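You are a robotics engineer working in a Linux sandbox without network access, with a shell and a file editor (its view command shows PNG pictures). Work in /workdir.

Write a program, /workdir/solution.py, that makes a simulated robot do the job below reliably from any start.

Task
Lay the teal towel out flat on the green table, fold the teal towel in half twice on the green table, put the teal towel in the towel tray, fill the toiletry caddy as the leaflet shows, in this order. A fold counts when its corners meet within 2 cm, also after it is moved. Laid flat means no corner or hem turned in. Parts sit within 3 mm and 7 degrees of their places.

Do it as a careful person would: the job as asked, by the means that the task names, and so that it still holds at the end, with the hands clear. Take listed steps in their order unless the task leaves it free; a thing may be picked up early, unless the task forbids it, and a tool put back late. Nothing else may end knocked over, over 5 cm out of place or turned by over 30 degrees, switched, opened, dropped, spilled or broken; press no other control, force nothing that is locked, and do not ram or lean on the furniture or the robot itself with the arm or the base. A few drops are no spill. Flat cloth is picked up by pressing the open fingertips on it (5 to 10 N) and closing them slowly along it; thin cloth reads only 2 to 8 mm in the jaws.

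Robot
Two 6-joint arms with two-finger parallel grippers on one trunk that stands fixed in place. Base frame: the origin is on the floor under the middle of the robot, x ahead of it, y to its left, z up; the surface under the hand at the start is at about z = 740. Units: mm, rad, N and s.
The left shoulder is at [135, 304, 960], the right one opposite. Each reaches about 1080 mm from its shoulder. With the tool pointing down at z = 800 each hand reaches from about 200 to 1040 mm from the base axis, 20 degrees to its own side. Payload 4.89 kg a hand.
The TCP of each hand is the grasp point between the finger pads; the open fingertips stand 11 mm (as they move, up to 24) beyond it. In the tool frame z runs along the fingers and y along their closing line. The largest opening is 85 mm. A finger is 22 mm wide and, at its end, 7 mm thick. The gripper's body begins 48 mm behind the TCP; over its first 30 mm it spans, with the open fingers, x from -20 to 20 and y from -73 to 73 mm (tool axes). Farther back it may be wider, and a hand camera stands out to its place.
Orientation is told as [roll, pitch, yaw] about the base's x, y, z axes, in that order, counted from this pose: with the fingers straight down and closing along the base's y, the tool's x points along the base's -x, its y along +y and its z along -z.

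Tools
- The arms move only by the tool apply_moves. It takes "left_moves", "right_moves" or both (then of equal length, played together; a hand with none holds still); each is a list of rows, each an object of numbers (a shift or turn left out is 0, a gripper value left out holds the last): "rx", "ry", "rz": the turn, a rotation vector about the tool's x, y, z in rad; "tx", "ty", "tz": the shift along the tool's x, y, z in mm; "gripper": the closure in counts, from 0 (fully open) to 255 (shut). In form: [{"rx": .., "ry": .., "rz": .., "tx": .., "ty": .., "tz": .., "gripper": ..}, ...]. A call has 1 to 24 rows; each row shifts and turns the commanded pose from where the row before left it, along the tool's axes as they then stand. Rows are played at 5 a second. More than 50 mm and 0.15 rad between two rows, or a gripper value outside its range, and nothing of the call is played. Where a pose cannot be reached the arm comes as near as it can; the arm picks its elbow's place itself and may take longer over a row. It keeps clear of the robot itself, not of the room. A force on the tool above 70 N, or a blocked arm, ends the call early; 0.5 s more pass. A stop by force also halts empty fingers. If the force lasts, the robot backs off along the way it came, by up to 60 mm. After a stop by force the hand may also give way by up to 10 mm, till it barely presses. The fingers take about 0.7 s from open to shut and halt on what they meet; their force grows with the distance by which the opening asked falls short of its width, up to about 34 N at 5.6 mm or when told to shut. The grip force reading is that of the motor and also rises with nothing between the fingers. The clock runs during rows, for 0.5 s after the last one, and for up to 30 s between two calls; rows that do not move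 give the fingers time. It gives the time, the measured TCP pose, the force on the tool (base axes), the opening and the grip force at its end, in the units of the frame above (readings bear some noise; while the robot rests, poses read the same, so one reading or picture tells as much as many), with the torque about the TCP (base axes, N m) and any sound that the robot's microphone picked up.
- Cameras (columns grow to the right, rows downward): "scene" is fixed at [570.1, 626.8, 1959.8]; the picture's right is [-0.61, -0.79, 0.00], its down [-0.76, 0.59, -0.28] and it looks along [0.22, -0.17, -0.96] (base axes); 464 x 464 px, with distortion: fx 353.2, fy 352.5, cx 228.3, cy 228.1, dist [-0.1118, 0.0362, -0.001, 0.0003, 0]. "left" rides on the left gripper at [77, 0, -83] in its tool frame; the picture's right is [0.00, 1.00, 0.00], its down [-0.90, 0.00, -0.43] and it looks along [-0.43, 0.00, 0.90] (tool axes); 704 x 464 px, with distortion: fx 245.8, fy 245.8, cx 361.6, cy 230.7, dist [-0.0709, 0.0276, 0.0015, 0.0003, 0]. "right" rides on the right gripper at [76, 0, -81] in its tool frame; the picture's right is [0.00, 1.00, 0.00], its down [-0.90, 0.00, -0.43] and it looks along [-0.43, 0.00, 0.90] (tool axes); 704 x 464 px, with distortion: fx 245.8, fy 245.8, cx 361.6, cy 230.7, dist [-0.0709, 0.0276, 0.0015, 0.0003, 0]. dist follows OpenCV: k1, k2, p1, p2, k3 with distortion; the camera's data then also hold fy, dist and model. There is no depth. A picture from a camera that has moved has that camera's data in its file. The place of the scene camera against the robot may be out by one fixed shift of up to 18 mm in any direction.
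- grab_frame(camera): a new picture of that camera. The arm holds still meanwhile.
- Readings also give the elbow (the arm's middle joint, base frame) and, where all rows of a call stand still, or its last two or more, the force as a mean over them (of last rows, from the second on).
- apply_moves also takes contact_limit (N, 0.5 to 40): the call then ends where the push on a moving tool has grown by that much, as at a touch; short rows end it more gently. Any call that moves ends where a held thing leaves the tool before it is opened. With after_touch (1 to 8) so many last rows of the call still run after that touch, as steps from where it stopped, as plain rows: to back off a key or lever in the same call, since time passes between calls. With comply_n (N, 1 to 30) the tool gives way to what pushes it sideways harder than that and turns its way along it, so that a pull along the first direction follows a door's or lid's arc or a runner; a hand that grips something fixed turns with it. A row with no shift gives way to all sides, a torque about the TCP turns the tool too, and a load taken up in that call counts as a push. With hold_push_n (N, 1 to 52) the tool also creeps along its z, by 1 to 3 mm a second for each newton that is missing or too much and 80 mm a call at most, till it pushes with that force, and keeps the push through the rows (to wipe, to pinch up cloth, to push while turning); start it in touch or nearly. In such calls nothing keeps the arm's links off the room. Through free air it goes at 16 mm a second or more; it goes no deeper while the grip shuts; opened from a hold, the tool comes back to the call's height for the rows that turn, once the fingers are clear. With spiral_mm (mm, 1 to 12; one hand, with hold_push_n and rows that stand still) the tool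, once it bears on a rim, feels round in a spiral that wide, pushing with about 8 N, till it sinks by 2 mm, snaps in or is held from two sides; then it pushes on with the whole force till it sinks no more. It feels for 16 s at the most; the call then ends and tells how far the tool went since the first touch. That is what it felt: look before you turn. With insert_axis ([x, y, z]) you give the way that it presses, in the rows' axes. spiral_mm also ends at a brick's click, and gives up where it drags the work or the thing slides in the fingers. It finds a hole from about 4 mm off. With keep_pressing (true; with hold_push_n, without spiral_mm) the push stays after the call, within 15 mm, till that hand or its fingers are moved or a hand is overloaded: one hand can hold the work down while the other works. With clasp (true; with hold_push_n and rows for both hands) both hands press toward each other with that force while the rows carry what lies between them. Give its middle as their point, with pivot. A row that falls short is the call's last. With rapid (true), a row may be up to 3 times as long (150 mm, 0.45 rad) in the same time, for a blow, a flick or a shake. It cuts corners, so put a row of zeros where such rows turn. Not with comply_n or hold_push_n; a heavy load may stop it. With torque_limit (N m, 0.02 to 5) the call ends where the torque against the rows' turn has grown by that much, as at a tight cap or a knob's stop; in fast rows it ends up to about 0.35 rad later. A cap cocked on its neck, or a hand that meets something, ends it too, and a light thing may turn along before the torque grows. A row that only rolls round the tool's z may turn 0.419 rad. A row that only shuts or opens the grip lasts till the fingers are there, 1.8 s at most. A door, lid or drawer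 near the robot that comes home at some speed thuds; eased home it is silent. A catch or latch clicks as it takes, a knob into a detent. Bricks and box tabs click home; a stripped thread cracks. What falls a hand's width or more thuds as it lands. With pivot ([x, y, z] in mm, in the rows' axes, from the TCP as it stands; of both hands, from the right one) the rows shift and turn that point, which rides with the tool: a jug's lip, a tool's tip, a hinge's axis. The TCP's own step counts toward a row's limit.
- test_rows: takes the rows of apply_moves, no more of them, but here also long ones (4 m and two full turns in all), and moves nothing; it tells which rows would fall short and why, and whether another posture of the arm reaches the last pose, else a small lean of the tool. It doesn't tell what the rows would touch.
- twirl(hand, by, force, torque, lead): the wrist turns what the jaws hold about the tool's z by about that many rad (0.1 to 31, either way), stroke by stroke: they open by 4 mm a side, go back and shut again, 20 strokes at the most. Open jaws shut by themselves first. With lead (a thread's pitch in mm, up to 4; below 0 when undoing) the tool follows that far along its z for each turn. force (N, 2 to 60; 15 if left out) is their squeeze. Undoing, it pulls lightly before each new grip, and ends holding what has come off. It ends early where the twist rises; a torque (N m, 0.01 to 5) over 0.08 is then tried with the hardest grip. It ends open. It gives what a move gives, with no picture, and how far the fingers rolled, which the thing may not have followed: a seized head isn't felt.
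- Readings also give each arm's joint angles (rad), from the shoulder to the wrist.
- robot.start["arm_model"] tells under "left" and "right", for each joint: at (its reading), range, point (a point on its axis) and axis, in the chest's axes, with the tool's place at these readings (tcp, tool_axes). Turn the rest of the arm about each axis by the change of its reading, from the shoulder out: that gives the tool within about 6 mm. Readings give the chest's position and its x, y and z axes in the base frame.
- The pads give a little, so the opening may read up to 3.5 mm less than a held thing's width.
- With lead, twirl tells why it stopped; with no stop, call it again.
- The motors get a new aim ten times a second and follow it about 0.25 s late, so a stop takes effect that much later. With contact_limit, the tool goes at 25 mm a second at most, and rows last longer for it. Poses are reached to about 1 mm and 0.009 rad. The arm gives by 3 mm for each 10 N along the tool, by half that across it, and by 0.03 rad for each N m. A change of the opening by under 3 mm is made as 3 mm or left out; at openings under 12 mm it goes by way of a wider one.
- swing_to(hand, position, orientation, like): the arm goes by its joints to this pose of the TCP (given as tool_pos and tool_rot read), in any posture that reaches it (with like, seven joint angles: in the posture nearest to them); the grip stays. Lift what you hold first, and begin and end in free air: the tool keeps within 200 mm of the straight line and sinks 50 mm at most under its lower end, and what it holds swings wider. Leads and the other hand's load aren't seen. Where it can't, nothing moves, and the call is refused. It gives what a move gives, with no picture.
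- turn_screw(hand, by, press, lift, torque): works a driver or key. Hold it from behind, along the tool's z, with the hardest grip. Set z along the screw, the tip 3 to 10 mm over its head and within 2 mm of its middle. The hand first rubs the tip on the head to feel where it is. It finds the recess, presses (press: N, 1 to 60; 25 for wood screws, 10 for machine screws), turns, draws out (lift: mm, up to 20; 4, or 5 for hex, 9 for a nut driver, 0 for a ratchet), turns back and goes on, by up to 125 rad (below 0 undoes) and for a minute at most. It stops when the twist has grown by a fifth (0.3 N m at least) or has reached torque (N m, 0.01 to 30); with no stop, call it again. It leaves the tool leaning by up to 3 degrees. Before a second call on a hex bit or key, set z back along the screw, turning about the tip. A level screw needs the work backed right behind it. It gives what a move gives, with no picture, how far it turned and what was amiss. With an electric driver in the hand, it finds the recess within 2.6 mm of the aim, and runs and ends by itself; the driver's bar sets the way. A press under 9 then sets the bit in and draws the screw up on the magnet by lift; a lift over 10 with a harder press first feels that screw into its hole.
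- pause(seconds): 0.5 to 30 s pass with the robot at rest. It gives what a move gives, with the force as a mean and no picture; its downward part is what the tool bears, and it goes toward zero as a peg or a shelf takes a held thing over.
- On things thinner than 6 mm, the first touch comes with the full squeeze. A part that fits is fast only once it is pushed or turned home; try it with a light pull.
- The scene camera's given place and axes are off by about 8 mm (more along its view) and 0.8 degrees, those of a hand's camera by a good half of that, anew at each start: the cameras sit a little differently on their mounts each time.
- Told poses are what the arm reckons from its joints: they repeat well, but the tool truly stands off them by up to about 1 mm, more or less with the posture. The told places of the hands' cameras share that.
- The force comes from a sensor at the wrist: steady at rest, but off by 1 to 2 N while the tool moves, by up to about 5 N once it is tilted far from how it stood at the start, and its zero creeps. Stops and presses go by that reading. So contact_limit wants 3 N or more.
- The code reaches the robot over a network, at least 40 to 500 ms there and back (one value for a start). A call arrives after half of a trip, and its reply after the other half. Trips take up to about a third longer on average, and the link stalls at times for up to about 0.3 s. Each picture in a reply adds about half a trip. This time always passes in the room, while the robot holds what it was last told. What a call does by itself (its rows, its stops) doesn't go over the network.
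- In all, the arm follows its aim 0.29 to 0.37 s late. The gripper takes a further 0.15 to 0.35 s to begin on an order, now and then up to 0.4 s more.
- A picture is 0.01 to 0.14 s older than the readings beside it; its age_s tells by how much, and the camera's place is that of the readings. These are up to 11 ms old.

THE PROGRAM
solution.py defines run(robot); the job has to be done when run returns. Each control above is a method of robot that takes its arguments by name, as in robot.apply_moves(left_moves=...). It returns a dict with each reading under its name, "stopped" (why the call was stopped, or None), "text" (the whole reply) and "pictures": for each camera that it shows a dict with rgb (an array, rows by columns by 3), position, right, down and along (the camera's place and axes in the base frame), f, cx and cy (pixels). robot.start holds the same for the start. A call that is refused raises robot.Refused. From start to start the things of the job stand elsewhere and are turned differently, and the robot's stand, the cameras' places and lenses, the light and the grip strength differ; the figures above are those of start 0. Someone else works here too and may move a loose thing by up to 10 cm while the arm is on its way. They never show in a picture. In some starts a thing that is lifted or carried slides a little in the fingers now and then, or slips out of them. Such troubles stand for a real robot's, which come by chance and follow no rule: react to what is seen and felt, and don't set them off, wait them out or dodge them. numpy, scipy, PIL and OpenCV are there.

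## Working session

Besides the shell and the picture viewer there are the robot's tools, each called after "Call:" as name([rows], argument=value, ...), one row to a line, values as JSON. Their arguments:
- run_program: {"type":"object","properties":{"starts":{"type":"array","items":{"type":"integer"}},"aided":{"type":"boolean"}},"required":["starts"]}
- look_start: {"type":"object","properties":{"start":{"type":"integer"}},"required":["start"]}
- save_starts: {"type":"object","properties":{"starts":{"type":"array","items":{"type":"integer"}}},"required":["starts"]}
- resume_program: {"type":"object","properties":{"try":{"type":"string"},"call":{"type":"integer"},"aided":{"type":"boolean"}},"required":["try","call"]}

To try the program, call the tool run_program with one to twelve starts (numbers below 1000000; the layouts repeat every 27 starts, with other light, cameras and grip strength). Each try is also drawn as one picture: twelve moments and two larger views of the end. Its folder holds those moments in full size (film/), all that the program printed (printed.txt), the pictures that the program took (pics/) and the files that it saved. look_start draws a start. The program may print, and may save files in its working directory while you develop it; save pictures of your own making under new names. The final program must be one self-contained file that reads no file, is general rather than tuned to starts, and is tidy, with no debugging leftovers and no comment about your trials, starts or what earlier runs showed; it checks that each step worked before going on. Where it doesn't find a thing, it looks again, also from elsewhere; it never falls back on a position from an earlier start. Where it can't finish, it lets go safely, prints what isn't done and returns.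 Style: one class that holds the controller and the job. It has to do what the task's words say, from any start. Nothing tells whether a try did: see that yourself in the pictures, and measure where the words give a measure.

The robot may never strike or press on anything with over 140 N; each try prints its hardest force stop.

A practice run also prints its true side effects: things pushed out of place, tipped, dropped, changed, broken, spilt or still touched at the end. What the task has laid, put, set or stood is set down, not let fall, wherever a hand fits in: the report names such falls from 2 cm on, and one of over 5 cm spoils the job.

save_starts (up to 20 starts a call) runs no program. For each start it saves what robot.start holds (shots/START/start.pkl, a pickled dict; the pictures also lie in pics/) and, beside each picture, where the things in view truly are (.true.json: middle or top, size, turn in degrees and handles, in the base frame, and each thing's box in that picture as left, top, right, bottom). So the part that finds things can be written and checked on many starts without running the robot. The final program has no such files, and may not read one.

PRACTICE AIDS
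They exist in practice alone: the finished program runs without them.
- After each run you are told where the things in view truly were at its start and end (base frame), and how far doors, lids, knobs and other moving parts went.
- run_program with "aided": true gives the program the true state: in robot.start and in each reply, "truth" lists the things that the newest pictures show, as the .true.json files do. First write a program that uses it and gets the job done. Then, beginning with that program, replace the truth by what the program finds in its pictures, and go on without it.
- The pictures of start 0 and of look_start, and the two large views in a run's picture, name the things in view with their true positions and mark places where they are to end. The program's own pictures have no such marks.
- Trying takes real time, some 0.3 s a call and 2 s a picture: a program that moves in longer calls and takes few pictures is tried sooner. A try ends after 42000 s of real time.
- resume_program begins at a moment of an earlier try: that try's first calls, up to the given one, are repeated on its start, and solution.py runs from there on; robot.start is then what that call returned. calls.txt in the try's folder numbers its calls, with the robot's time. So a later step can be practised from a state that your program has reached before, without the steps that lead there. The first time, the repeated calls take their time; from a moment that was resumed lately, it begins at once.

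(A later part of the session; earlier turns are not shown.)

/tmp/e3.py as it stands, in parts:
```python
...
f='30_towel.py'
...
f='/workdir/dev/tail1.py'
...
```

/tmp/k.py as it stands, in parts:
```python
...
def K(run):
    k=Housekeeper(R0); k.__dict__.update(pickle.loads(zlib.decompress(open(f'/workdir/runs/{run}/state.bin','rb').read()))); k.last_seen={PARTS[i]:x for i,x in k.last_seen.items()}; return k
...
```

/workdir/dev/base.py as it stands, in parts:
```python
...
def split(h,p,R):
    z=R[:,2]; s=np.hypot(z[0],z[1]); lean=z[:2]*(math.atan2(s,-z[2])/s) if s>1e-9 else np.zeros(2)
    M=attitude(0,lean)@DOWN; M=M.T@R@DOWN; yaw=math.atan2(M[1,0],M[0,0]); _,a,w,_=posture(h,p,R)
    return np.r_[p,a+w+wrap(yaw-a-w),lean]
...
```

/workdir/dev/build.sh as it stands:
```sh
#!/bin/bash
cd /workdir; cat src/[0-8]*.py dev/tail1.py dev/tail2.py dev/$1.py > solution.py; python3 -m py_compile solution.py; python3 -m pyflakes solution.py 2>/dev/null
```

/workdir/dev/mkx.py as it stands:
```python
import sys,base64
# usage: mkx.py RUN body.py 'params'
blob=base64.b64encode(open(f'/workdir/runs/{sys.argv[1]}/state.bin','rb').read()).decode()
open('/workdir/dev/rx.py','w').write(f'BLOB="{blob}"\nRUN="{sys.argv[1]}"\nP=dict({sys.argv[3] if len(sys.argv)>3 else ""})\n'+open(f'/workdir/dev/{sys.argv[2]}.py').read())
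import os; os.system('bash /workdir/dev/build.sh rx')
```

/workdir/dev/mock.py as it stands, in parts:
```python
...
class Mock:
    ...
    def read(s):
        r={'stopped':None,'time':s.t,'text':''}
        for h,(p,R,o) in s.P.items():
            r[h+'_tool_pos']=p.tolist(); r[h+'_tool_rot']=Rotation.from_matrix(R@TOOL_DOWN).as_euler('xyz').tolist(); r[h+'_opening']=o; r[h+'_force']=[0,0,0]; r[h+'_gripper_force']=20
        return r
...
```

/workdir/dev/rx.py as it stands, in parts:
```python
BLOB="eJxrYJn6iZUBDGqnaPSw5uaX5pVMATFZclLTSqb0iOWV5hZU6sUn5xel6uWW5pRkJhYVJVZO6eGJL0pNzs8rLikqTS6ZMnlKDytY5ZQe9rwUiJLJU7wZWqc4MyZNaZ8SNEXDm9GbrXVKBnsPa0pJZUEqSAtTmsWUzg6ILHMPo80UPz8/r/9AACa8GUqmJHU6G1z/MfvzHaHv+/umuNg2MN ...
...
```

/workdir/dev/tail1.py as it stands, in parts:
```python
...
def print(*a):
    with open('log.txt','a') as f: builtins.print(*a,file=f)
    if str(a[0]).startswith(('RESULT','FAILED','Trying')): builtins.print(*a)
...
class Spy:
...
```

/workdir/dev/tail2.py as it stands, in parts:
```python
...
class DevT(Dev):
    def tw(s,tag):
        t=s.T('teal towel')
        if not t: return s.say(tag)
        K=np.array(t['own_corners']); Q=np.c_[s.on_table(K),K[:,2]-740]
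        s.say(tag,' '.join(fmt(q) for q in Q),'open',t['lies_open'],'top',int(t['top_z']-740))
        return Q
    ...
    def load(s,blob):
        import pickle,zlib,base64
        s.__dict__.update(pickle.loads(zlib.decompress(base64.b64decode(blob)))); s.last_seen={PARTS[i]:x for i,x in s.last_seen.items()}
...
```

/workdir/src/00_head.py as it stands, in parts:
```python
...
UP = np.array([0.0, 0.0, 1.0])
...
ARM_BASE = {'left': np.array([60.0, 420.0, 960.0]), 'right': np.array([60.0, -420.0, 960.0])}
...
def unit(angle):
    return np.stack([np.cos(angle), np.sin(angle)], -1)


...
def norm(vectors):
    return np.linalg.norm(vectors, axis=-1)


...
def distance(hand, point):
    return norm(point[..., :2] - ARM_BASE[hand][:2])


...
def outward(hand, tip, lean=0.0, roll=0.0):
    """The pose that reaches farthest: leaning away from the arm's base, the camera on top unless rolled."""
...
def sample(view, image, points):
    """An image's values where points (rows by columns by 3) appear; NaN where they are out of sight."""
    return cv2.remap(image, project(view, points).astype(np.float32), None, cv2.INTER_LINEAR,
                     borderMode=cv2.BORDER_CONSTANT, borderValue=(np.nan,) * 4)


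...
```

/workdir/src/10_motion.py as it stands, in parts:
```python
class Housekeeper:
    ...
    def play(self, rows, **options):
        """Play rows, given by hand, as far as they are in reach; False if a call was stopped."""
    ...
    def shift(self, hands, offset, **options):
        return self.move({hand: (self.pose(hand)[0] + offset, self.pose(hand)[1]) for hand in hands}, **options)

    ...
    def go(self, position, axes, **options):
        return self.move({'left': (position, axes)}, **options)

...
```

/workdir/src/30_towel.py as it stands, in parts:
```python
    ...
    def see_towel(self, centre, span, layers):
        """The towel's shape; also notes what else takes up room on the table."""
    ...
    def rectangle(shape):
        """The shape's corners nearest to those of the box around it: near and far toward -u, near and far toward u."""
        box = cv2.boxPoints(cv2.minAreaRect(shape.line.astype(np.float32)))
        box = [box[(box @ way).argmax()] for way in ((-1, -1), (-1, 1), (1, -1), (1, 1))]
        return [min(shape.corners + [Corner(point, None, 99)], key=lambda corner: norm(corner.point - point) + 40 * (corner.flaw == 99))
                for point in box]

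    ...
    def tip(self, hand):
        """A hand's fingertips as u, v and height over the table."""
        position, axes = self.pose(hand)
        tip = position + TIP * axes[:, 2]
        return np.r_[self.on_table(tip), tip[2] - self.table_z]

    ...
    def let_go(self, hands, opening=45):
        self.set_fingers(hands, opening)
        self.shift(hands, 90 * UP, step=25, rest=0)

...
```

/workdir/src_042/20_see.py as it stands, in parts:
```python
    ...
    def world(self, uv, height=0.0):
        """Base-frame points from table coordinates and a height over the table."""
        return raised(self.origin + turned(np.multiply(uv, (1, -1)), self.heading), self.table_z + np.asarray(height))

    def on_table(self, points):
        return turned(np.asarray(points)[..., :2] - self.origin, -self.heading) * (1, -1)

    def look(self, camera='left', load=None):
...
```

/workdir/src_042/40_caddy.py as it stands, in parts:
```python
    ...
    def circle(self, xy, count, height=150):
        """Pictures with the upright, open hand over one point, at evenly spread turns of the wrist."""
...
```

```bash
cd /workdir && cat > dev/f2.py <<'E'
import re,sys,glob,numpy as np
np.set_printoptions(precision=1,suppress=True,linewidth=200)
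def pts(s): return np.array([list(map(float,m.split(','))) for m in re.findall(r'\((-?\d+,-?\d+,-?\d+)\)',re.sub(r'OFF\S+','',s))])
rows=[]
for r in sys.argv[1:]:
  for d in sorted(glob.glob(f'/workdir/runs/{r}_*')):
    L=open(d+'/log.txt').read().split('\n')
    for i,l in enumerate(L):
        if 'RESULT fold1 True' not in l: continue
        blk=L[i:i+50]; g=lambda k:[x for x in blk if k in x]
        if not g('RESULT fold2') or g('Trying') and blk.index(g('Trying')[0])<blk.index(g('RESULT fold2')[0]): continue
        blk=blk[:blk.index(g('RESULT fold2')[0])+1]
        q0=pts(g('preslide')[0]); o=np.argsort(q0[:,0]); (c3,c4),(c2,c1)=[sorted(p,key=lambda j:q0[j,2]) for p in (o[:2],o[2:])]
        q1=pts(g('side inset')[0])[1:]; c=g(' carry '); q2=pts(c[1])[2:]; q3=pts(c[2])[2:]; q4=pts(c[-1]); f=pts(g('letgo')[0])
        ro=float(re.findall(r' o([\d.]+)',g(' pinch ')[0])[0]); le=float(re.findall(r' l([\d.]+)',g(' pinch ')[0])[0])
        row=[*(q0[c4]-q0[c3])[:2],*(q0[c1]-q0[c2])[:2],*(q1[c4]-q1[c3])[:2],*(q1[c1]-q1[c2])[:2],ro,le*100,*(q3[c2]-q3[c1])[:2],*(f[c2]-f[c1])[:2],*(f[c3]-f[c4])[:2],*((f[c3]+f[c4]-f[c1]-f[c2])/2)[:2],*(f[c3]-q4[1])[:2],max(np.linalg.norm(a[:2]-b[:2]) for a in f for b in f)]
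        rows.append(row); print('%-7s'%d.split('/')[-1].replace('start',''),'f1 held%3.0f%3.0f free%3.0f%3.0f | clamp%3.0f%3.0f free%3.0f%3.0f | R o%4.1f l%2.0f | drawn%4.0f%4.0f | 2-1%4.0f%4.0f  3-4%4.0f%4.0f  top-low%4.0f%4.0f | 3-L%3.0f%4.0f | max%3.0f'%tuple(row))
A=np.array(rows); print(np.median(A,0)); print(A.std(0))
E
python3 dev/f2.py 035 042 045
```

```text
045_0   f1 held  8 -6 free  4 -1 | clamp  8 -9 free  4 -3 | R o 6.9 l31 | drawn   2 -11 | 2-1   2 -10  3-4   1  -5  top-low  -2  -0 | 3-L 16 -23 | max 10
045_1   f1 held  5 -2 free  1 -2 | clamp  5 -6 free  2 -2 | R o10.9 l22 | drawn  -6 -10 | 2-1  -8 -11  3-4  -3  -5  top-low  -2  -5 | 3-L 11 -28 | max 15
045_12  f1 held  5  5 free  0  1 | clamp  5  4 free  0  1 | R o 9.2 l22 | drawn   9  -3 | 2-1   9  -4  3-4   3 -12  top-low  -3  -5 | 3-L 13 -35 | max 13
045_14  f1 held -4  2 free-10 -4 | clamp -4 -2 free -8 -7 | R o11.6 l30 | drawn  -4 -23 | 2-1  -8 -22  3-4  10   3  top-low   0 -10 | 3-L 23 -23 | max 24
045_15  f1 held  0 13 free -5  0 | clamp  0 11 free -4  0 | R o10.5 l22 | drawn   5 -12 | 2-1   4 -12  3-4  16  -9  top-low  -6  -8 | 3-L 17 -28 | max 18
045_16  f1 held  0 25 free -5 26 | clamp -1-13 free -6 13 | R o12.0 l22 | drawn  31  -8 | 2-1  27 -16  3-4  11   0  top-low   2   1 | 3-L  8 -20 | max 31
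045_16  f1 held  6 13 free -1  2 | clamp  5 11 free  0  2 | R o12.0 l22 | drawn  26  -1 | 2-1  24  -5  3-4  13 -14  top-low  10   6 | 3-L 17 -30 | max 29
045_20  f1 held  6  0 free  1 -3 | clamp  6  0 free  1 -4 | R o 7.1 l22 | drawn  -1 -10 | 2-1  -3  -9  3-4  -3 -11  top-low  -5  -6 | 3-L 10 -30 | max 18
045_22  f1 held -3  6 free -7 -2 | clamp -3  3 free -7 -3 | R o 6.7 l28 | drawn  -6 -27 | 2-1  -8 -24  3-4  20   2  top-low  -5 -13 | 3-L 26 -24 | max 32
045_3   f1 held  6 -6 free -4 -9 | clamp  5 -8 free -2 -9 | R o10.0 l22 | drawn  -5  -9 | 2-1  -5  -8  3-4  -7 -12  top-low   1  -1 | 3-L 11 -29 | max 14
045_4   f1 held  2  3 free -4  1 | clamp  1  0 free -3  0 | R o 7.5 l30 | drawn  -1 -15 | 2-1  -4 -15  3-4  12   0  top-low   6   2 | 3-L 29 -21 | max 17
045_5   f1 held -1  5 free -8  1 | clamp -1  3 free -8  1 | R o 7.9 l22 | drawn -14 -24 | 2-1 -14 -23  3-4   7   2  top-low -16 -18 | 3-L 17 -25 | max 40
045_9   f1 held  3  8 free  0  2 | clamp  4  7 free  0  2 | R o 8.1 l22 | drawn  11  -4 | 2-1  12  -6  3-4   5 -14  top-low  -2  -7 | 3-L 12 -34 | max 18
045_9   f1 held  6  7 free -2 -2 | clamp  3 -4 free -2 -3 | R o 8.1 l22 | drawn  -7 -11 | 2-1  -9  -9  3-4  -5   9  top-low   9  36 | 3-L  9 -32 | max 46
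[  4.    5.   -3.   -0.5   3.5   0.   -2.   -1.    8.6  22.   -1.  -10.5  -3.5 -10.5   6.   -5.   -1.5  -5.   14.5 -28.   18.4]
[ 3.7  7.9  3.8  7.6  3.5  7.   3.7  5.   1.9  3.5 12.3  7.6 12.1  6.4  8.1  7.2  6.5 12.1  6.2  4.6 10.5]
```

```bash
cd /workdir && cat /tmp/k.py; cat > /tmp/c1.py <<'E'
import sys,glob,json,pickle
exec(open('/tmp/k.py').read())
np.set_printoptions(precision=1,suppress=True,linewidth=200)
run='046_start14'; k=K(run)
P=pickle.load(open(f'/workdir/runs/{run}/peeks.bin','rb'))
files=sorted(glob.glob(f'/workdir/runs/{run}/pics/*_left.png'))[-len(P):]
views=[];tiles=[]
for p,f in list(zip(P,files))[:6]:
    j=json.load(open(f[:-3]+'json')); rgb=cv2.GaussianBlur(cv2.imread(f)[...,::-1].astype(np.float32),(0,0),.7)
    view=dict(j,position=p['position'],axes=p['axes'])
    tint=np.log(rgb+6)@np.float32([[1,0,0],[-1,-1,1],[0,1,0]])-k.tints['left'][1]
    C=k.world(p['C'],10); ahead=C-p['position']; aside=np.cross(ahead,UP); aside/=norm(aside)
    g=np.stack(np.meshgrid(np.arange(-50,50,.33),np.arange(25,-18,-.33)),-1)
    t=np.nan_to_num(sample(view,tint,C+g@np.array([aside,UP])))
    gx=ndimage.gaussian_filter(t,(3,1.5,0),order=(0,1,0))*3; gy=ndimage.gaussian_filter(t,(1.5,1.5,0),order=(1,0,0))*3
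    im=[np.clip((t[...,2]+2.8)*100,0,255),np.clip(-t[...,0]*400,0,255),np.clip(np.hypot(gx[...,2],gx[...,0])*1200,0,255)]
    im=[cv2.cvtColor(a.astype(np.uint8),cv2.COLOR_GRAY2BGR) for a in im]
    for q in p['Q']:
        w=k.world(q[:2],q[2]+740-k.table_z)-p['position']; n=np.cross(aside,UP); w=w*((C-p['position'])@n)/(w@n)+p['position']-C
        for a in im[1:]: cv2.circle(a,(int((w@aside+50)/.33),int((25-w[2])/.33)),1,(0,0,255),-1)
    tiles.append(np.hstack(im))
cv2.imwrite('/tmp/a.png',cv2.resize(np.vstack(tiles),None,fx=1.5,fy=1.5))
E
python3 /tmp/c1.py
```

```text
import glob,pickle,zlib
src=''.join(open(f).read() for f in sorted(glob.glob('/workdir/src/[0-8]*.py')))
exec(src)
np.set_printoptions(precision=2,suppress=True,linewidth=200)
class R0: start={}
def K(run):
    k=Housekeeper(R0); k.__dict__.update(pickle.loads(zlib.decompress(open(f'/workdir/runs/{run}/state.bin','rb').read()))); k.last_seen={PARTS[i]:x for i,x in k.last_seen.items()}; return k
import json
def things(n):
    out={}
    for f in glob.glob(f'/workdir/shots/{n}/pics/*.true.json'):
        d=json.load(open(f))
        for t in (d if isinstance(d,list) else d.get('things',d)): out[t['name']]=t
    return out
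def KS(n):
    T=things(n); k=Housekeeper(R0); t=T['green table']; k.heading=wrap(math.radians(t['yaw']),PI); k.origin=np.array(t['top'][:2])-unit(k.heading-PI/2)*420
    t=T['towel tray inside']; k.tray=np.r_[k.on_table(np.array(t['top'])),wrap(k.heading-math.radians(t['yaw']),PI)]; return k
```

View /tmp/a.png

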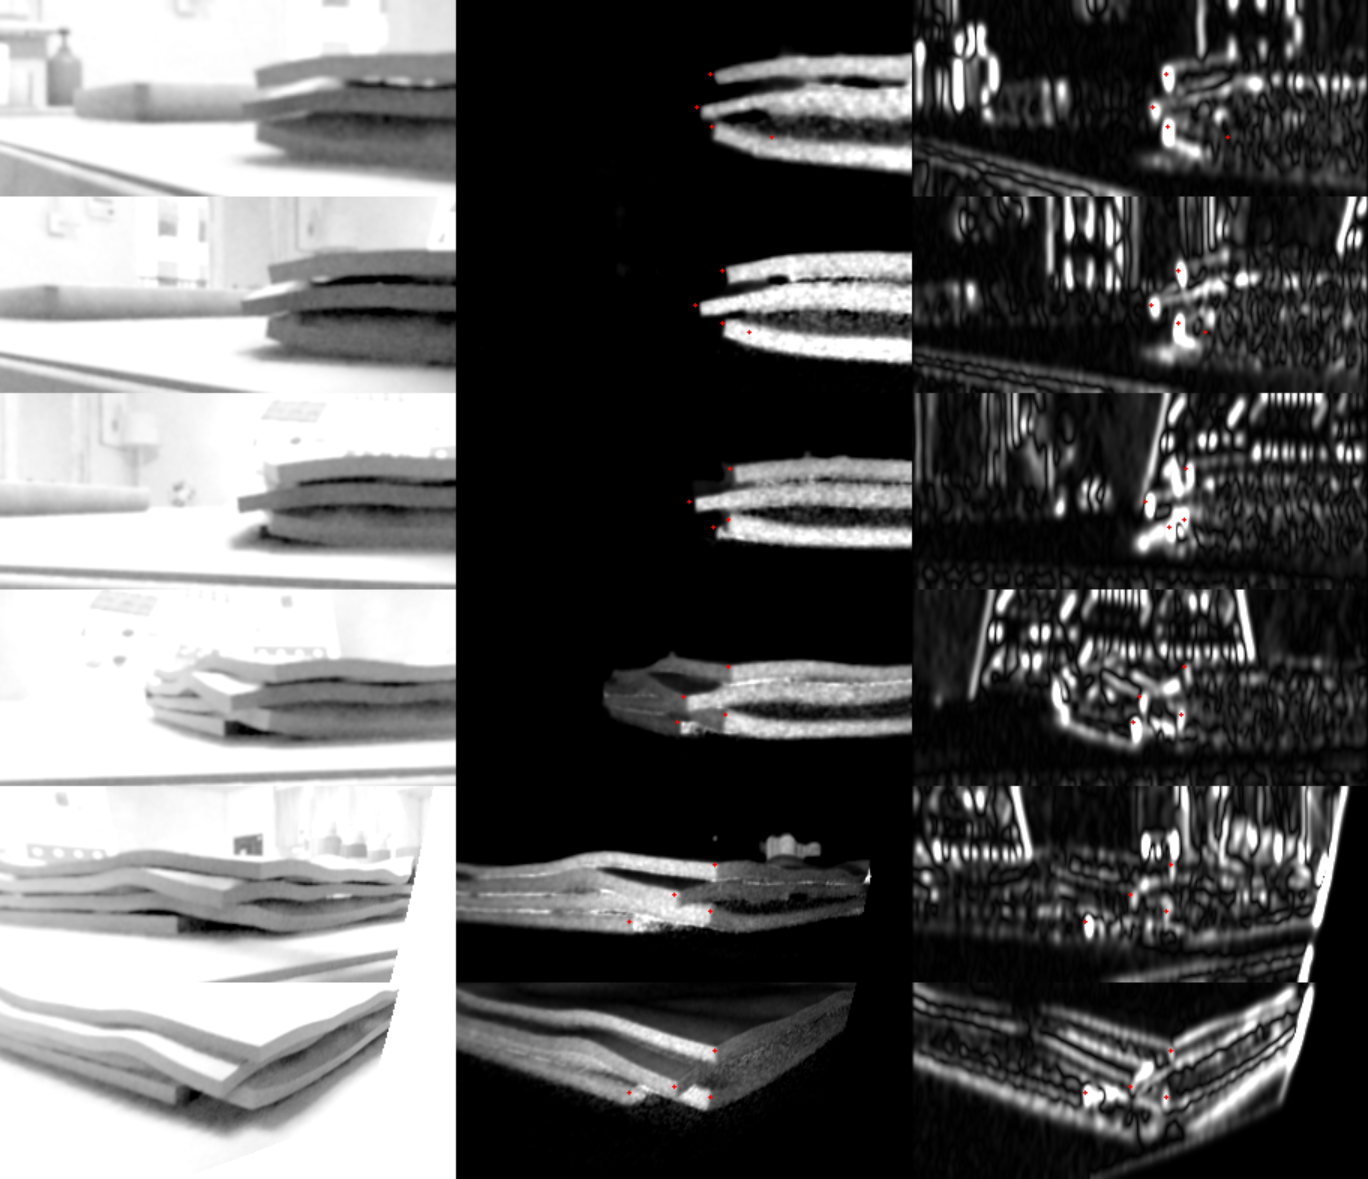

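```bash
cd /workdir && cat > dev/f3.py <<'E'
import re,sys,glob,numpy as np
np.set_printoptions(precision=1,suppress=True,linewidth=200)
def pts(s): return np.array([list(map(float,m.split(','))) for m in re.findall(r'\((-?\d+,-?\d+,-?\d+)\)',re.sub(r'OFF\S+','',s))])
mx=lambda f:max(np.linalg.norm(a[:2]-b[:2]) for a in f for b in f)
rows=[]
for r in sys.argv[1:]:
  for d in sorted(glob.glob(f'/workdir/runs/{r}_*')):
    L=open(d+'/log.txt').read().split('\n')
    for i,l in enumerate(L):
        if 'RESULT lifted' not in l: continue
        pre=L[:i]; last=lambda k:[x for x in pre if k in x][-1]
        q0=pts(last('preslide')); o=np.argsort(q0[:,2]); q1=pts(last(' slid')); q2=pts(last('lifted'))
        tr=list(map(float,last(' tray [').split('[')[1].split(']')[0].split()))
        post=[x for x in L[i:i+14] if 'SEE' in x]
        if not post: continue
        f=pts(post[0]); a=np.radians(tr[2]); loc=(f[:,:2]-tr[:2])@np.array([[np.cos(a),-np.sin(a)],[np.sin(a),np.cos(a)]]); q3=np.c_[-loc[:,1],loc[:,0]]
        rel=lambda q:(q[o,:2]-q[o[1:3],:2].mean(0))
        s=lambda q:' '.join('%3.0f%4.0f'%tuple(p) for p in q)
        rows.append((rel(q3)-rel(q0)).ravel())
        print('%-7s'%d.split('/')[-1].replace('start',''),l.split()[2],s(rel(q0)),'| change',s(rel(q3)-rel(q0)),'| max %2.0f %2.0f %2.0f %2.0f'%tuple(map(mx,(q0,q1,q2,q3))),'at',loc.mean(0).round())
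A=np.array(rows); print(np.median(A,0)); print(A.std(0))
E
python3 dev/f3.py 045
```

```text
045_0   D134  -2  10  -2  -2   2   2   4  14 | change   4  -2  -0  -6   0   6  -1   5 | max 17 17 22 27 at [ -91. -126.]
045_1   D148   8  12  -0   1   0  -1   4   4 | change  -0  -2  -4  -1   4   1   5   4 | max 15 16 15 16 at [ -98. -120.]
045_12  D148  -6   8   3   4  -3  -4  -6   8 | change  -1  -2  -3  -3   3   3   5   6 | max 13 14 15 15 at [ -98. -119.]
045_14  D138   4  20  -4  -2   4   2  -6  -2 | change   0  -2  -0  -2   0   2   2   5 | max 24 23 25 24 at [ -89. -121.]
045_15  D144  -4  15   0   3   0  -3 -16   6 | change   0  -4  -3  -3   3   3   6   6 | max 18 19 20 17 at [ -95. -118.]
045_20  D148   6  12   2   4  -2  -4   0   8 | change  -2  -3  -4  -4   4   4   4   7 | max 18 16 16 16 at [ -98. -121.]
045_22  D148  -8 -12  -0  12   0 -12 -20 -14 | change  -4  -3  -1  -4   1   4   4   5 | max 32 32 31 25 at [-101. -110.]
045_3   D142   5  10   0   2   0  -2   7  10 | change  -2  -2  -3  -2   3   2   2   6 | max 14 13 14 20 at [ -96. -121.]
045_4   D148  -3  10  -7  -5   7   5  -5   5 | change   2  -2  -1  -1   1   1   4   3 | max 17 13 19 19 at [-100. -111.]
[-0.1 -2.1 -2.8 -2.9  2.8  2.9  4.1  5.2]
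[2.2 0.7 1.4 1.5 1.4 1.5 1.9 1.1]
```

```bash
cd /workdir && cat runs/*/log.txt runs/*/printed.txt 2>/dev/null | grep -o "stopped in row.*" | sed 's/[0-9.]\+/N/g' | cut -c1-170 | sort | uniq -c | sort -rn | head -20; grep -B12 -A6 "held up" runs/045_start22/log.txt | cut -c1-200
```

```text
    213 stopped in row N (left hand): the force on the tool changed by as much | 
     55 stopped in row N (right hand): the force on the tool changed by as muc | 
     53 stopped in row N (left hand): the force on the tool changed by as muc | 
     22 stopped in row N (left hand): the held thing left the tool; the comman | stopped in row N (left hand): the held thing left the tool; the commanded pose is now the measure
     12 stopped in row N (left hand): the force on the tool passed its limit a | stopped in row N (left hand): the force on the tool passed its limit at N N (the readings are fro
     11 stopped in row N (left hand): the held thing left the tool; the comma | stopped in row N (left hand): the held thing left the tool; the commanded pose is now the measured
     10 stopped in row N (right hand): the held thing left the tool; the comma | stopped in row N (right hand): the held thing left the tool; the commanded pose is now the measur
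      9 stopped in row N (right hand): the force on the tool changed by as mu | 
      8 stopped in row N (right hand): the held thing left the tool; the comm | stopped in row N (right hand): the held thing left the tool; the commanded pose is now the measure
      7 stopped in row N (left hand): the arm was blocked (arm near the other  | stops so far: N | stopped in row N (left hand): the arm was blocked (arm near the other arm); the
      6 stopped in row N (left hand): the force on the tool changed by as much | stops so far: N
      6 stopped in row N (left hand): the force on the tool changed by as much | hardest press of base, trunk or arm so far: N N
      5 stopped in row N (right hand): the force on the tool changed by as muc | right hand out of reach, approached as far as the arm can: row N (row N: the arm would meet the o
      5 stopped in row N (left hand): it sank and bears again, or is held from | stopped in row N (left hand): it sank and bears again, or is held from two sides; the commanded p
      2 stopped in row N (right hand): the force on the tool changed by as mu | right hand out of reach, approached as far as the arm can: row N (row N: the arm would meet the ot
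      2 stopped in row N (right hand): the arm was blocked (forearm on someth | stopped in row N (right hand): the arm was blocked (forearm on something outside); the commanded p
      2 stopped in row N (left hand): the arm was blocked (forearm on somethin | stopped in row N (left hand): the arm was blocked (forearm on something outside); the commanded p
      1 stopped in row N (right hand): the held thing left the tool; the commanded pose is now the measured one
      1 stopped in row N (right hand): the force on the tool changed by as muc | hardest press of base, trunk or arm so far: N N
      1 stopped in row N (right hand): the force on the tool changed by as mu | hardest press of base, trunk or arm so far: N N
#60 t145  carry r(-127,361,54) l(303,202,54) | (140,122,11) (-161,364,53) (-64,191,3) (320,193,45) open 0.4 top 99
#62 t148  letgo (134,128,6) (-161,363,54) (-93,185,3) (293,211,11) open 0.5 top 100
#70 t171 pinch l(-84,203,4) o6.0 | x-85 l0.00
#71 t176  carry l(66,140,454) OFF(1,2,-6) r(-107,140,459) | (-37,133,111) (-132,150,437) (84,138,452) (40,135,65) open 0.08 top 499
#71 t176   flatspot [-161.    75.4   -6.9]
#72 t180  carry r(-127,-61,424) OFF(-25,-51,-1) l(97,-101,425) | (-79,-28,77) (-145,-48,398) (89,-101,422) (50,-123,35) open 0.11 top 450
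#73 t181  tauten 227 -> 233 (-132,2,80) (-155,-50,398) (87,-101,422) (47,-108,35) open 0.1 top 448
#74 t186  carry r(-88,226,105) l(138,198,105) | (-55,1,-116) (-121,236,97) (130,198,101) (91,-16,-149) open 0.46 top 140
#75 t186   drape {'lead': -18.1, 'width': 226.7}
RESULT MOVED #76 toiletry caddy [-1.0, 3.0, 0.0]
    #76 stopped in row 12 (right hand): the arm was blocked (forearm on someth | stopped in row 12 (right hand): the arm was blocked (forearm on something outside); the commanded pose is now the measu
#76 t189  carry r(-73,412,38) OFF(-20,12,32) l(157,404,32) OFF(-17,11,21) | (-26,55,3) (-100,416,18) (150,405,26) (131,33,3) open 0.72 top 68
Trying again: an arm was held up.
#85 t204 SEE (-26,55,3) (-104,445,3) (128,451,10) (133,36,3) open 0.78 top 40
      area 0.792 box (243,446) room 31 (-95,43)f6 (-111,478)f15 (127,455)f5 (133,36)f4
#90 t224 pinch l(99,422,4) o4.3 | x52 l0.18
#90 t224   flatspot [-158.    81.4   -6.9]
#91 t230  carry l(-120,201,696) | (-139,117,249) (-93,167,462) (-91,235,710) (-117,138,339) open 0.11 top 712
#92 t232  carry l(-121,199,850) | (-101,139,389) (-67,183,611) (-100,225,882) (-79,182,483) open 0.1 top 882
```

```bash
cd /workdir && python3 dev/oo.py 045
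```

```text
045_start0
 #42 op0.26  Pl5.3 e38 Rc32 o2.3 Lc(22,205,384,452) T488 flap[187, 356] Pl5.3 T241
 #83 op0.51  Pl6.0 e5 Rc20 o2.8 Lc(34,248,327,432) T482 flap[224, 370] Pl5.3 T246
 #124 op0.75  Pl4.8 e12 Rc19 o2.8 Lc(42,250,377,472) T500 flap[254, 356] Pl5.3 T267
 #165 op0.92  Prl3.9/5.5
 #183 op1.0  flat
 #203 op0.5  fold
 #241 op0.27  fold
 #264 op0.26  fold
 #268 op0.27  fold
 #301 op0.27  fold
045_start1
 #42 op0.26  Pl5.9 e16 e15 Rc28 o2.7 Lc(183,204,327,343) T378 flap[249, 322]
 #79 op0.59  Pl4.3 e5 Rc29 o2.0 Lc(48,208,331,406) T487 flap[241, 348] Pl5.5 T268
 #119 op0.95  Prl6.2/5.9
 #137 op1.0  flat
 #156 op0.36  Pl9.4 e64 Rc74 o3.5 Lc(30,35,295,375) T388 flap[74, 399]
 #183 op0.3  Pl8.6 e8 Rc14 o2.3 Lc(26,126,351,363) T415 flap[254, 313]
 #209 op0.57  Pl4.3 e30 Rc14 o3.5 Lc(46,208,333,360) T479 flap[189, 277] Pl3.5 T240
 #250 op0.99  flat
 #270 op0.5  fold
 #307 op0.26  fold
 #341 op0.26  fold
045_start3
 #42 op0.26  Pl4.9 e3 Rc24 o1.9 Lc(21,207,373,448) T496 flap[216, 357] Pl5.9 T250
 #83 op0.98  flat
 #103 op0.5  fold
 #140 op0.27  fold
 #173 op0.27  fold
045_start4
 #42 op0.26  Pl7.1 e3 Rc24 o1.7 Lc(21,211,379,449) T498 flap[216, 357] Pl3.7 T253
 #83 op1.0  flat
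 #98 op1.0  flat
 #118 op0.51  fold
 #155 op0.27  fold
 #188 op0.28  fold
045_start5
 #42 op0.26  Pl5.5 e13 Rc31 o1.9 Lc(22,210,378,447) T484 flap[207, 346] Pl2.9 T251
 #83 op0.85  Pl6.5 e8 Rc27 o1.9 Lc(26,253,340,443) T497 flap[210, 376] Pl6.0 T254
 #124 op0.7  Pl4.3 e9 Rc32 o1.9 Lc(22,246,327,433) T496 flap[211, 373] Pl6.8 T254
 #165 op0.7  Pl6.0 e13 Rc14 o2.9 Lc(22,245,326,430) T496 flap[206, 378]
 #196 op0.59  Pl6.0 e6 Rc25 o1.9 Lc(41,211,359,438) T498 flap[212, 365] Pl5.5 T251
 #236 op0.98  flat
 #256 op0.51  fold
 #293 op0.27  fold
 #297 op0.27  fold
 #301 op0.27  Pl10.8 e433 e106 Rc100 o3.6 Lc(83,93,104,147) T219 flap[156, 257]
 #334 op0.42  Pl7.2 e8 Rc16 o2.9 Lc(125,145,266,279) T336 flap[11, 252]
045_start9
 #42 op0.26  Pl4.9 e4 Rc26 o1.7 Lc(22,208,376,447) T498 flap[220, 357] Pl7.2 T249
 #83 op0.98  flat
 #103 op0.52  fold
 #140 op0.27  fold
 #163 op0.27  fold
 #167 op0.26  fold
 #171 op0.26  Pl0.0 !the fingers did not catc
 #184 op0.27  Pl8.7 e382 e6 Rc21 o4.1 Lc(147,186,222,224) T232 flap[13, 197]
 #216 op0.36  Pl5.2 e6 Rc21 o2.0 Lc(43,242,372,470) T499 flap[252, 374] Pl5.5 T273
 #256 op0.99  flat
 #276 op0.5  fold
 #313 op0.28  fold
 #334 op0.28  fold
 #338 op0.28  fold
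 #342 op0.28  Pl10.4 e343 e6 Rc10 o2.3 Lc(191,206,220,244) T270 flap[206, 240]
045_start12
 #42 op0.26  Pl6.4 e2 Rc25 o2.0 Lc(19,209,378,453) T498 flap[215, 351] Pl6.0 T256
 #83 op0.98  flat
 #103 op0.52  fold
 #140 op0.27  fold
 #173 op0.27  fold
045_start14
 #42 op0.26  Pl7.6 e2 Rc20 o2.5 Lc(22,215,380,452) T496 flap[227, 358] Pl4.0 T254
 #83 op0.99  flat
 #103 op0.5  fold
 #141 op0.27  fold
 #174 op0.27  fold
045_start15
 #42 op0.26  Pl4.7 e12 Rc18 o2.7 Lc(21,201,375,447) T498 flap[207, 361] Pl2.7 T264
 #83 op0.98  flat
 #103 op0.52  fold
 #140 op0.27  fold
 #144 op0.27  fold
 #177 op0.27  fold
045_start16
 #42 op0.26  Pl6.9 e6 Rc22 o2.8 Lc(24,216,379,455) T499 flap[228, 358] Pl3.2 T272
 #83 op0.99  flat
 #103 op0.52  fold
 #140 op0.28  fold
 #144 op0.28  fold
 #148 op0.28  Pl8.0 e465 e147 Rc120 o9.7 Lc(61,88,156,184) T248 flap[142, 145]
 #181 op0.43  Pl5.6 e6 Rc19 o2.8 Lc(120,244,277,350) T397 flap[169, 249]
 #207 op0.35  Pl9.7 e12 Rc31 o2.4 Lc(55,204,251,373) T418 flap[228, 325]
 #233 op0.44  Pl7.6 e7 Rc19 o2.8 Lc(39,220,361,445) T495 flap[206, 366] Pl6.0 T261
 #273 op0.68  Pl3.6 e6 Rc32 o2.4 Lc(47,245,380,471) T501 flap[247, 352] Pl6.9 T273
 #314 op0.98  flat
 #334 op0.51  fold
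 #371 op0.28  fold
 #375 op0.28  fold
045_start20
 #42 op0.26  Pl0.0 !the fingers did not catc
 #54 op0.27  Pl7.5 e2 Rc15 o3.1 Lc(99,198,201,297) T362 flap[112, 256]
 #80 op0.38  Pl7.1 e3 Rc21 o2.7 Lc(44,242,330,439) T498 flap[242, 372]
 #110 op0.56  Pl4.1 e5 Rc23 o2.4 Lc(40,191,360,432) T482 flap[207, 358] Pl6.1 T265
 #150 op0.98  flat
 #170 op0.5  fold
 #207 op0.26  fold
 #241 op0.27  fold
045_start22
 #42 op0.26  Pl5.3 e25 Rc33 o2.9 Lc(22,202,381,454) T468 flap[179, 349] Pl6.0 T233 !an arm was held up.
 #85 op0.78  Pl4.3 e15 Rc7 o2.4 Lc(46,246,371,464) T500 flap[270, 369] Pl5.5 T281
 #126 op0.98  flat
 #146 op0.51  fold
 #184 op0.27  fold
 #217 op0.27  fold
```

```bash
cd /workdir && python3 - <<'E'
exec(open('/tmp/k.py').read())
k=K('045_start22')
print(k.on_table(ARM_BASE['right']))
for p,h in (((-73,412),38),((-95,455),12),((-110,455),12),((-130,455),12),((-150,455),12),((-88,226),105)):
    pos,ax=outward('right',k.world(p,h),.2); l=math.acos(-ax[2,2]); w=pos-242*ax[:,2]
    print(p,h,distance('right',k.world(p)).round(),round(l,2),'wrist',k.on_table(w),w[2]-740,'clear',h+266*math.cos(l)-100*math.sin(l)-60)
print(k.on_table(k.caddy),{p.name:k.on_table(v[0]).round().tolist() for p,v in k.last_seen.items()})
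E
grep "carry r" runs/045_start22/log.txt | sed -n 9,16p | cut -c1-150; grep -h -B3 -A3 "letgo" runs/045_start5/log.txt | grep "SEE\|carry r(....,4" | cut -c1-170 | head -12
```

```text
[-1145.44   307.16]
(-73, 412) 38 1078.0 0.78 wrist [-260.02  416.22] 226.86698208099847 clear 96.7750591912249
(-95, 455) 12 1061.0 0.66 wrist [-257.96  448.51] 221.90191454803175 clear 100.8262483809558
(-110, 455) 12 1046.0 0.56 wrist [-251.03  446.27] 237.1338404993012 clear 124.25123973748035
(-130, 455) 12 1026.0 0.46 wrist [-247.84  447.38] 250.11394531152234 clear 145.95515364523783
(-150, 455) 12 1006.0 0.36 wrist [-243.49  448.69] 260.7125360680633 clear 165.72113177082173
(-88, 226) 105 1061.0 0.66 wrist [-248.55  254.65] 314.90191454803175 clear 193.8262483809558
[-260.52  345.89] {'shampoo': [-242.0, 215.0], 'conditioner': [-425.0, 269.0], 'shower gel': [-321.0, 215.0], 'body lotion': [-384.0, 155.0], 'lip balm tin': [-378.0, 96.0], 'cotton bud pot': [-323.0, 146.0], 'soap dish': [-242.0, 145.0], 'pot lid': [-322.0, 75.0], 'soap': [-249.0, 69.0]}
#117 t305  carry r(-134,230,104) l(138,199,105) | (-141,233,108) (-184,-1,-91) (101,-17,-144) (156,195,105) open 0.58 top 121
#119 t309  carry r(-109,457,13) l(165,431,13) | (-116,458,16) (-170,108,3) (123,51,3) (183,427,16) open 0.91 top 32
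#133 t343  carry r(-152,122,275) l(109,73,276) | (-126,325,3) (-163,127,271) (124,68,274) (158,262,12) open 0.51 top 288
#134 t346  carry r(-173,-85,424) l(96,-84,426) | (-177,-29,34) (-180,-81,416) (113,-89,423) (116,-51,39) open 0.12 top 437
#135 t351  carry r(-172,215,106) l(95,216,105) | (-188,11,-127) (-183,216,104) (112,215,102) (105,1,-125) open 0.57 top 117
#137 t355  carry r(-173,222,165) l(97,229,165) | (-183,18,3) (-185,223,163) (114,227,162) (115,27,3) open 0.59 top 177
#139 t359  carry r(-172,46,25) l(100,53,24) | (-183,18,3) (-183,49,23) (117,51,21) (115,27,3) open 0.51 top 35
#168 t422  carry r(-135,148,66) l(-134,0,70) | (-149,-23,79) (-153,-19,80) (114,-16,3) (121,-13,-2) open 0.45 top 80
#83 t194 SEE (-118,23,9) (-127,438,18) (95,426,5) (88,13,3) open 0.85 top 20
#124 t314 SEE (21,110,3) (-122,480,5) (97,459,8) (84,52,3) open 0.7 top 24
#165 t430 SEE (1,118,12) (-130,476,4) (100,443,8) (71,35,5) open 0.7 top 24
#196 t514 SEE (86,81,3) (-177,397,3) (-39,200,4) (293,244,15) open 0.59 top 42
#229 t618  carry r(-169,431,12) l(75,413,13) | (93,33,4) (90,411,17) (-177,429,36) (-205,55,3) open 0.9 top 52
#236 t630 SEE (93,33,5) (99,444,11) (-183,462,5) (-205,55,3) open 0.98 top 13
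#256 t678 SEE (93,47,20) (101,46,3) (-195,32,3) (-196,37,9) open 0.51 top 21
#293 t757 SEE (40,69,3) (26,46,7) (20,41,9) (13,39,15) open 0.27 top 36
#334 t865 SEE (-68,359,3) (-69,240,8) (61,242,3) (101,209,3) open 0.42 top 31
```

```bash
cd /workdir && cat > dev/x3.py <<'E'
def run(robot):
    k=DevT(Spy(robot)); k.load(BLOB)
    for force,opening in P['tests']:
        shape=k.see_towel((-80,110),260,4)
        c=k.rectangle(shape)[2]
        pos,ax=outward('left',k.world(c.point+P['inset']*unit(2.25)),0,P.get('roll',0))
        k.go(pos+100*UP,ax,opening=opening); k.go(pos+45*UP,ax,rest=2)
        k.go(pos-6*UP,ax,step=3,contact_limit=min(force,3),rest=0); h=k.tip('left')[2]; f=k.reading['left_force'][2]
        closing=[{'gripper':round(c)} for c in (*np.linspace((85-opening)*3,210,5),255)]
        k.play({'left':closing+[{}]*3},hold_push_n=force); h2=k.tip('left')[2]
        k.shift(['left'],70*UP,step=20,rest=2); k.look()
        Q=k.tw('up'); print('RESULT F%.1f O%d h %.1f f %.1f h %.1f open %.1f'%(force,opening,h,f,h2,k.opening('left')),np.sort(Q[:,2]))
        k.shift(['left'],-60*UP,step=20); k.let_go(['left'],opening)
E
python3 dev/mkx.py 045_start14 x3 "inset=44,tests=[(2,22),(2,35),(4,22),(7,22),(2,50),(4,35)]"
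```

```text
(no output)
```

Call:
resume_program(try="045_start14", call=141, aided=true)

```text
start 14: the program ran to its end; ended at 535 s after 79 calls; force stops 0; side effects: none; picture: runs/047_start14/film.png
truly, at the start (base frame, mm): teal towel middle [816.0, 455.0, 764.0], its own corners [[929.0, 456.0, 743.0], [792.0, 402.0, 742.0], [774.0, 332.0, 749.0], [836.0, 606.0, 746.0]], 26% lying open; green table top [958.0, 315.0, 740.0], turned -135.0 degrees; towel tray inside top [1094.0, 678.0, 746.0], turned -142.0 degrees; toiletry caddy middle [656.0, 150.0, 759.0], turned -135.0 degrees; shampoo bottle middle [619.0, 284.0, 787.0], turned 6.0 degrees; conditioner bottle middle [535.0, 172.0, 787.0], turned -98.0 degrees; shower gel bottle middle [578.0, 228.0, 787.0], turned -135.0 degrees; body lotion bottle middle [465.0, 209.0, 787.0], turned 49.0 degrees; soap dish middle [585.0, 333.0, 759.0], turned -135.0 degrees; lavender soap middle [535.0, 383.0, 758.0], turned -135.0 degrees; cotton bud pot middle [529.0, 277.0, 774.0], turned -135.0 degrees; pot lid middle [455.0, 327.0, 757.0], turned -113.0 degrees; lip balm tin middle [424.0, 271.0, 760.0], turned -135.0 degrees; toiletries board middle [580.0, 226.0, 744.0], turned -135.0 degrees
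truly, at the end (base frame, mm): teal towel middle [696.0, 517.0, 752.0], its own corners [[698.0, 645.0, 749.0], [695.0, 648.0, 743.0], [683.0, 626.0, 743.0], [705.0, 617.0, 743.0]], 28% lying open; green table top [958.0, 315.0, 740.0], turned -135.0 degrees; towel tray inside top [1094.0, 678.0, 746.0], turned -142.0 degrees; toiletry caddy middle [656.0, 150.0, 759.0], turned -135.0 degrees; shampoo bottle middle [619.0, 284.0, 787.0], turned 6.0 degrees; conditioner bottle middle [535.0, 172.0, 787.0], turned -98.0 degrees; shower gel bottle middle [578.0, 228.0, 787.0], turned -135.0 degrees; body lotion bottle middle [465.0, 209.0, 787.0], turned 49.0 degrees; soap dish middle [585.0, 333.0, 759.0], turned -135.0 degrees; lavender soap middle [535.0, 383.0, 758.0], turned -135.0 degrees; cotton bud pot middle [529.0, 277.0, 774.0], turned -135.0 degrees; pot lid middle [455.0, 327.0, 757.0], turned -113.0 degrees; lip balm tin middle [424.0, 271.0, 760.0], turned -135.0 degrees; toiletries board middle [580.0, 226.0, 744.0], turned -135.0 degrees; towel tray middle [1094.0, 678.0, 754.0], turned -142.0 degrees
RESULT F2.0 O22 h 16.8 f 2.1 h 16.8 open 0.0 [ 3.  6. 10. 16.]
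RESULT F2.0 O35 h 15.7 f 1.5 h 16.4 open 5.5 [ 3.  6.  9. 57.]
RESULT F4.0 O22 h 16.7 f 2.5 h 15.5 open 4.0 [ 3.  6. 10. 69.]
RESULT F7.0 O22 h 16.1 f 2.6 h 12.7 open 0.0 [ 3.  4.  9. 16.]
RESULT F2.0 O50 h 12.5 f 2.5 h 16.1 open 4.4 [ 3.  5.  9. 70.]
RESULT F4.0 O35 h 13.6 f 2.8 h 14.2 open 6.5 [ 5.  7. 65. 89.]
```

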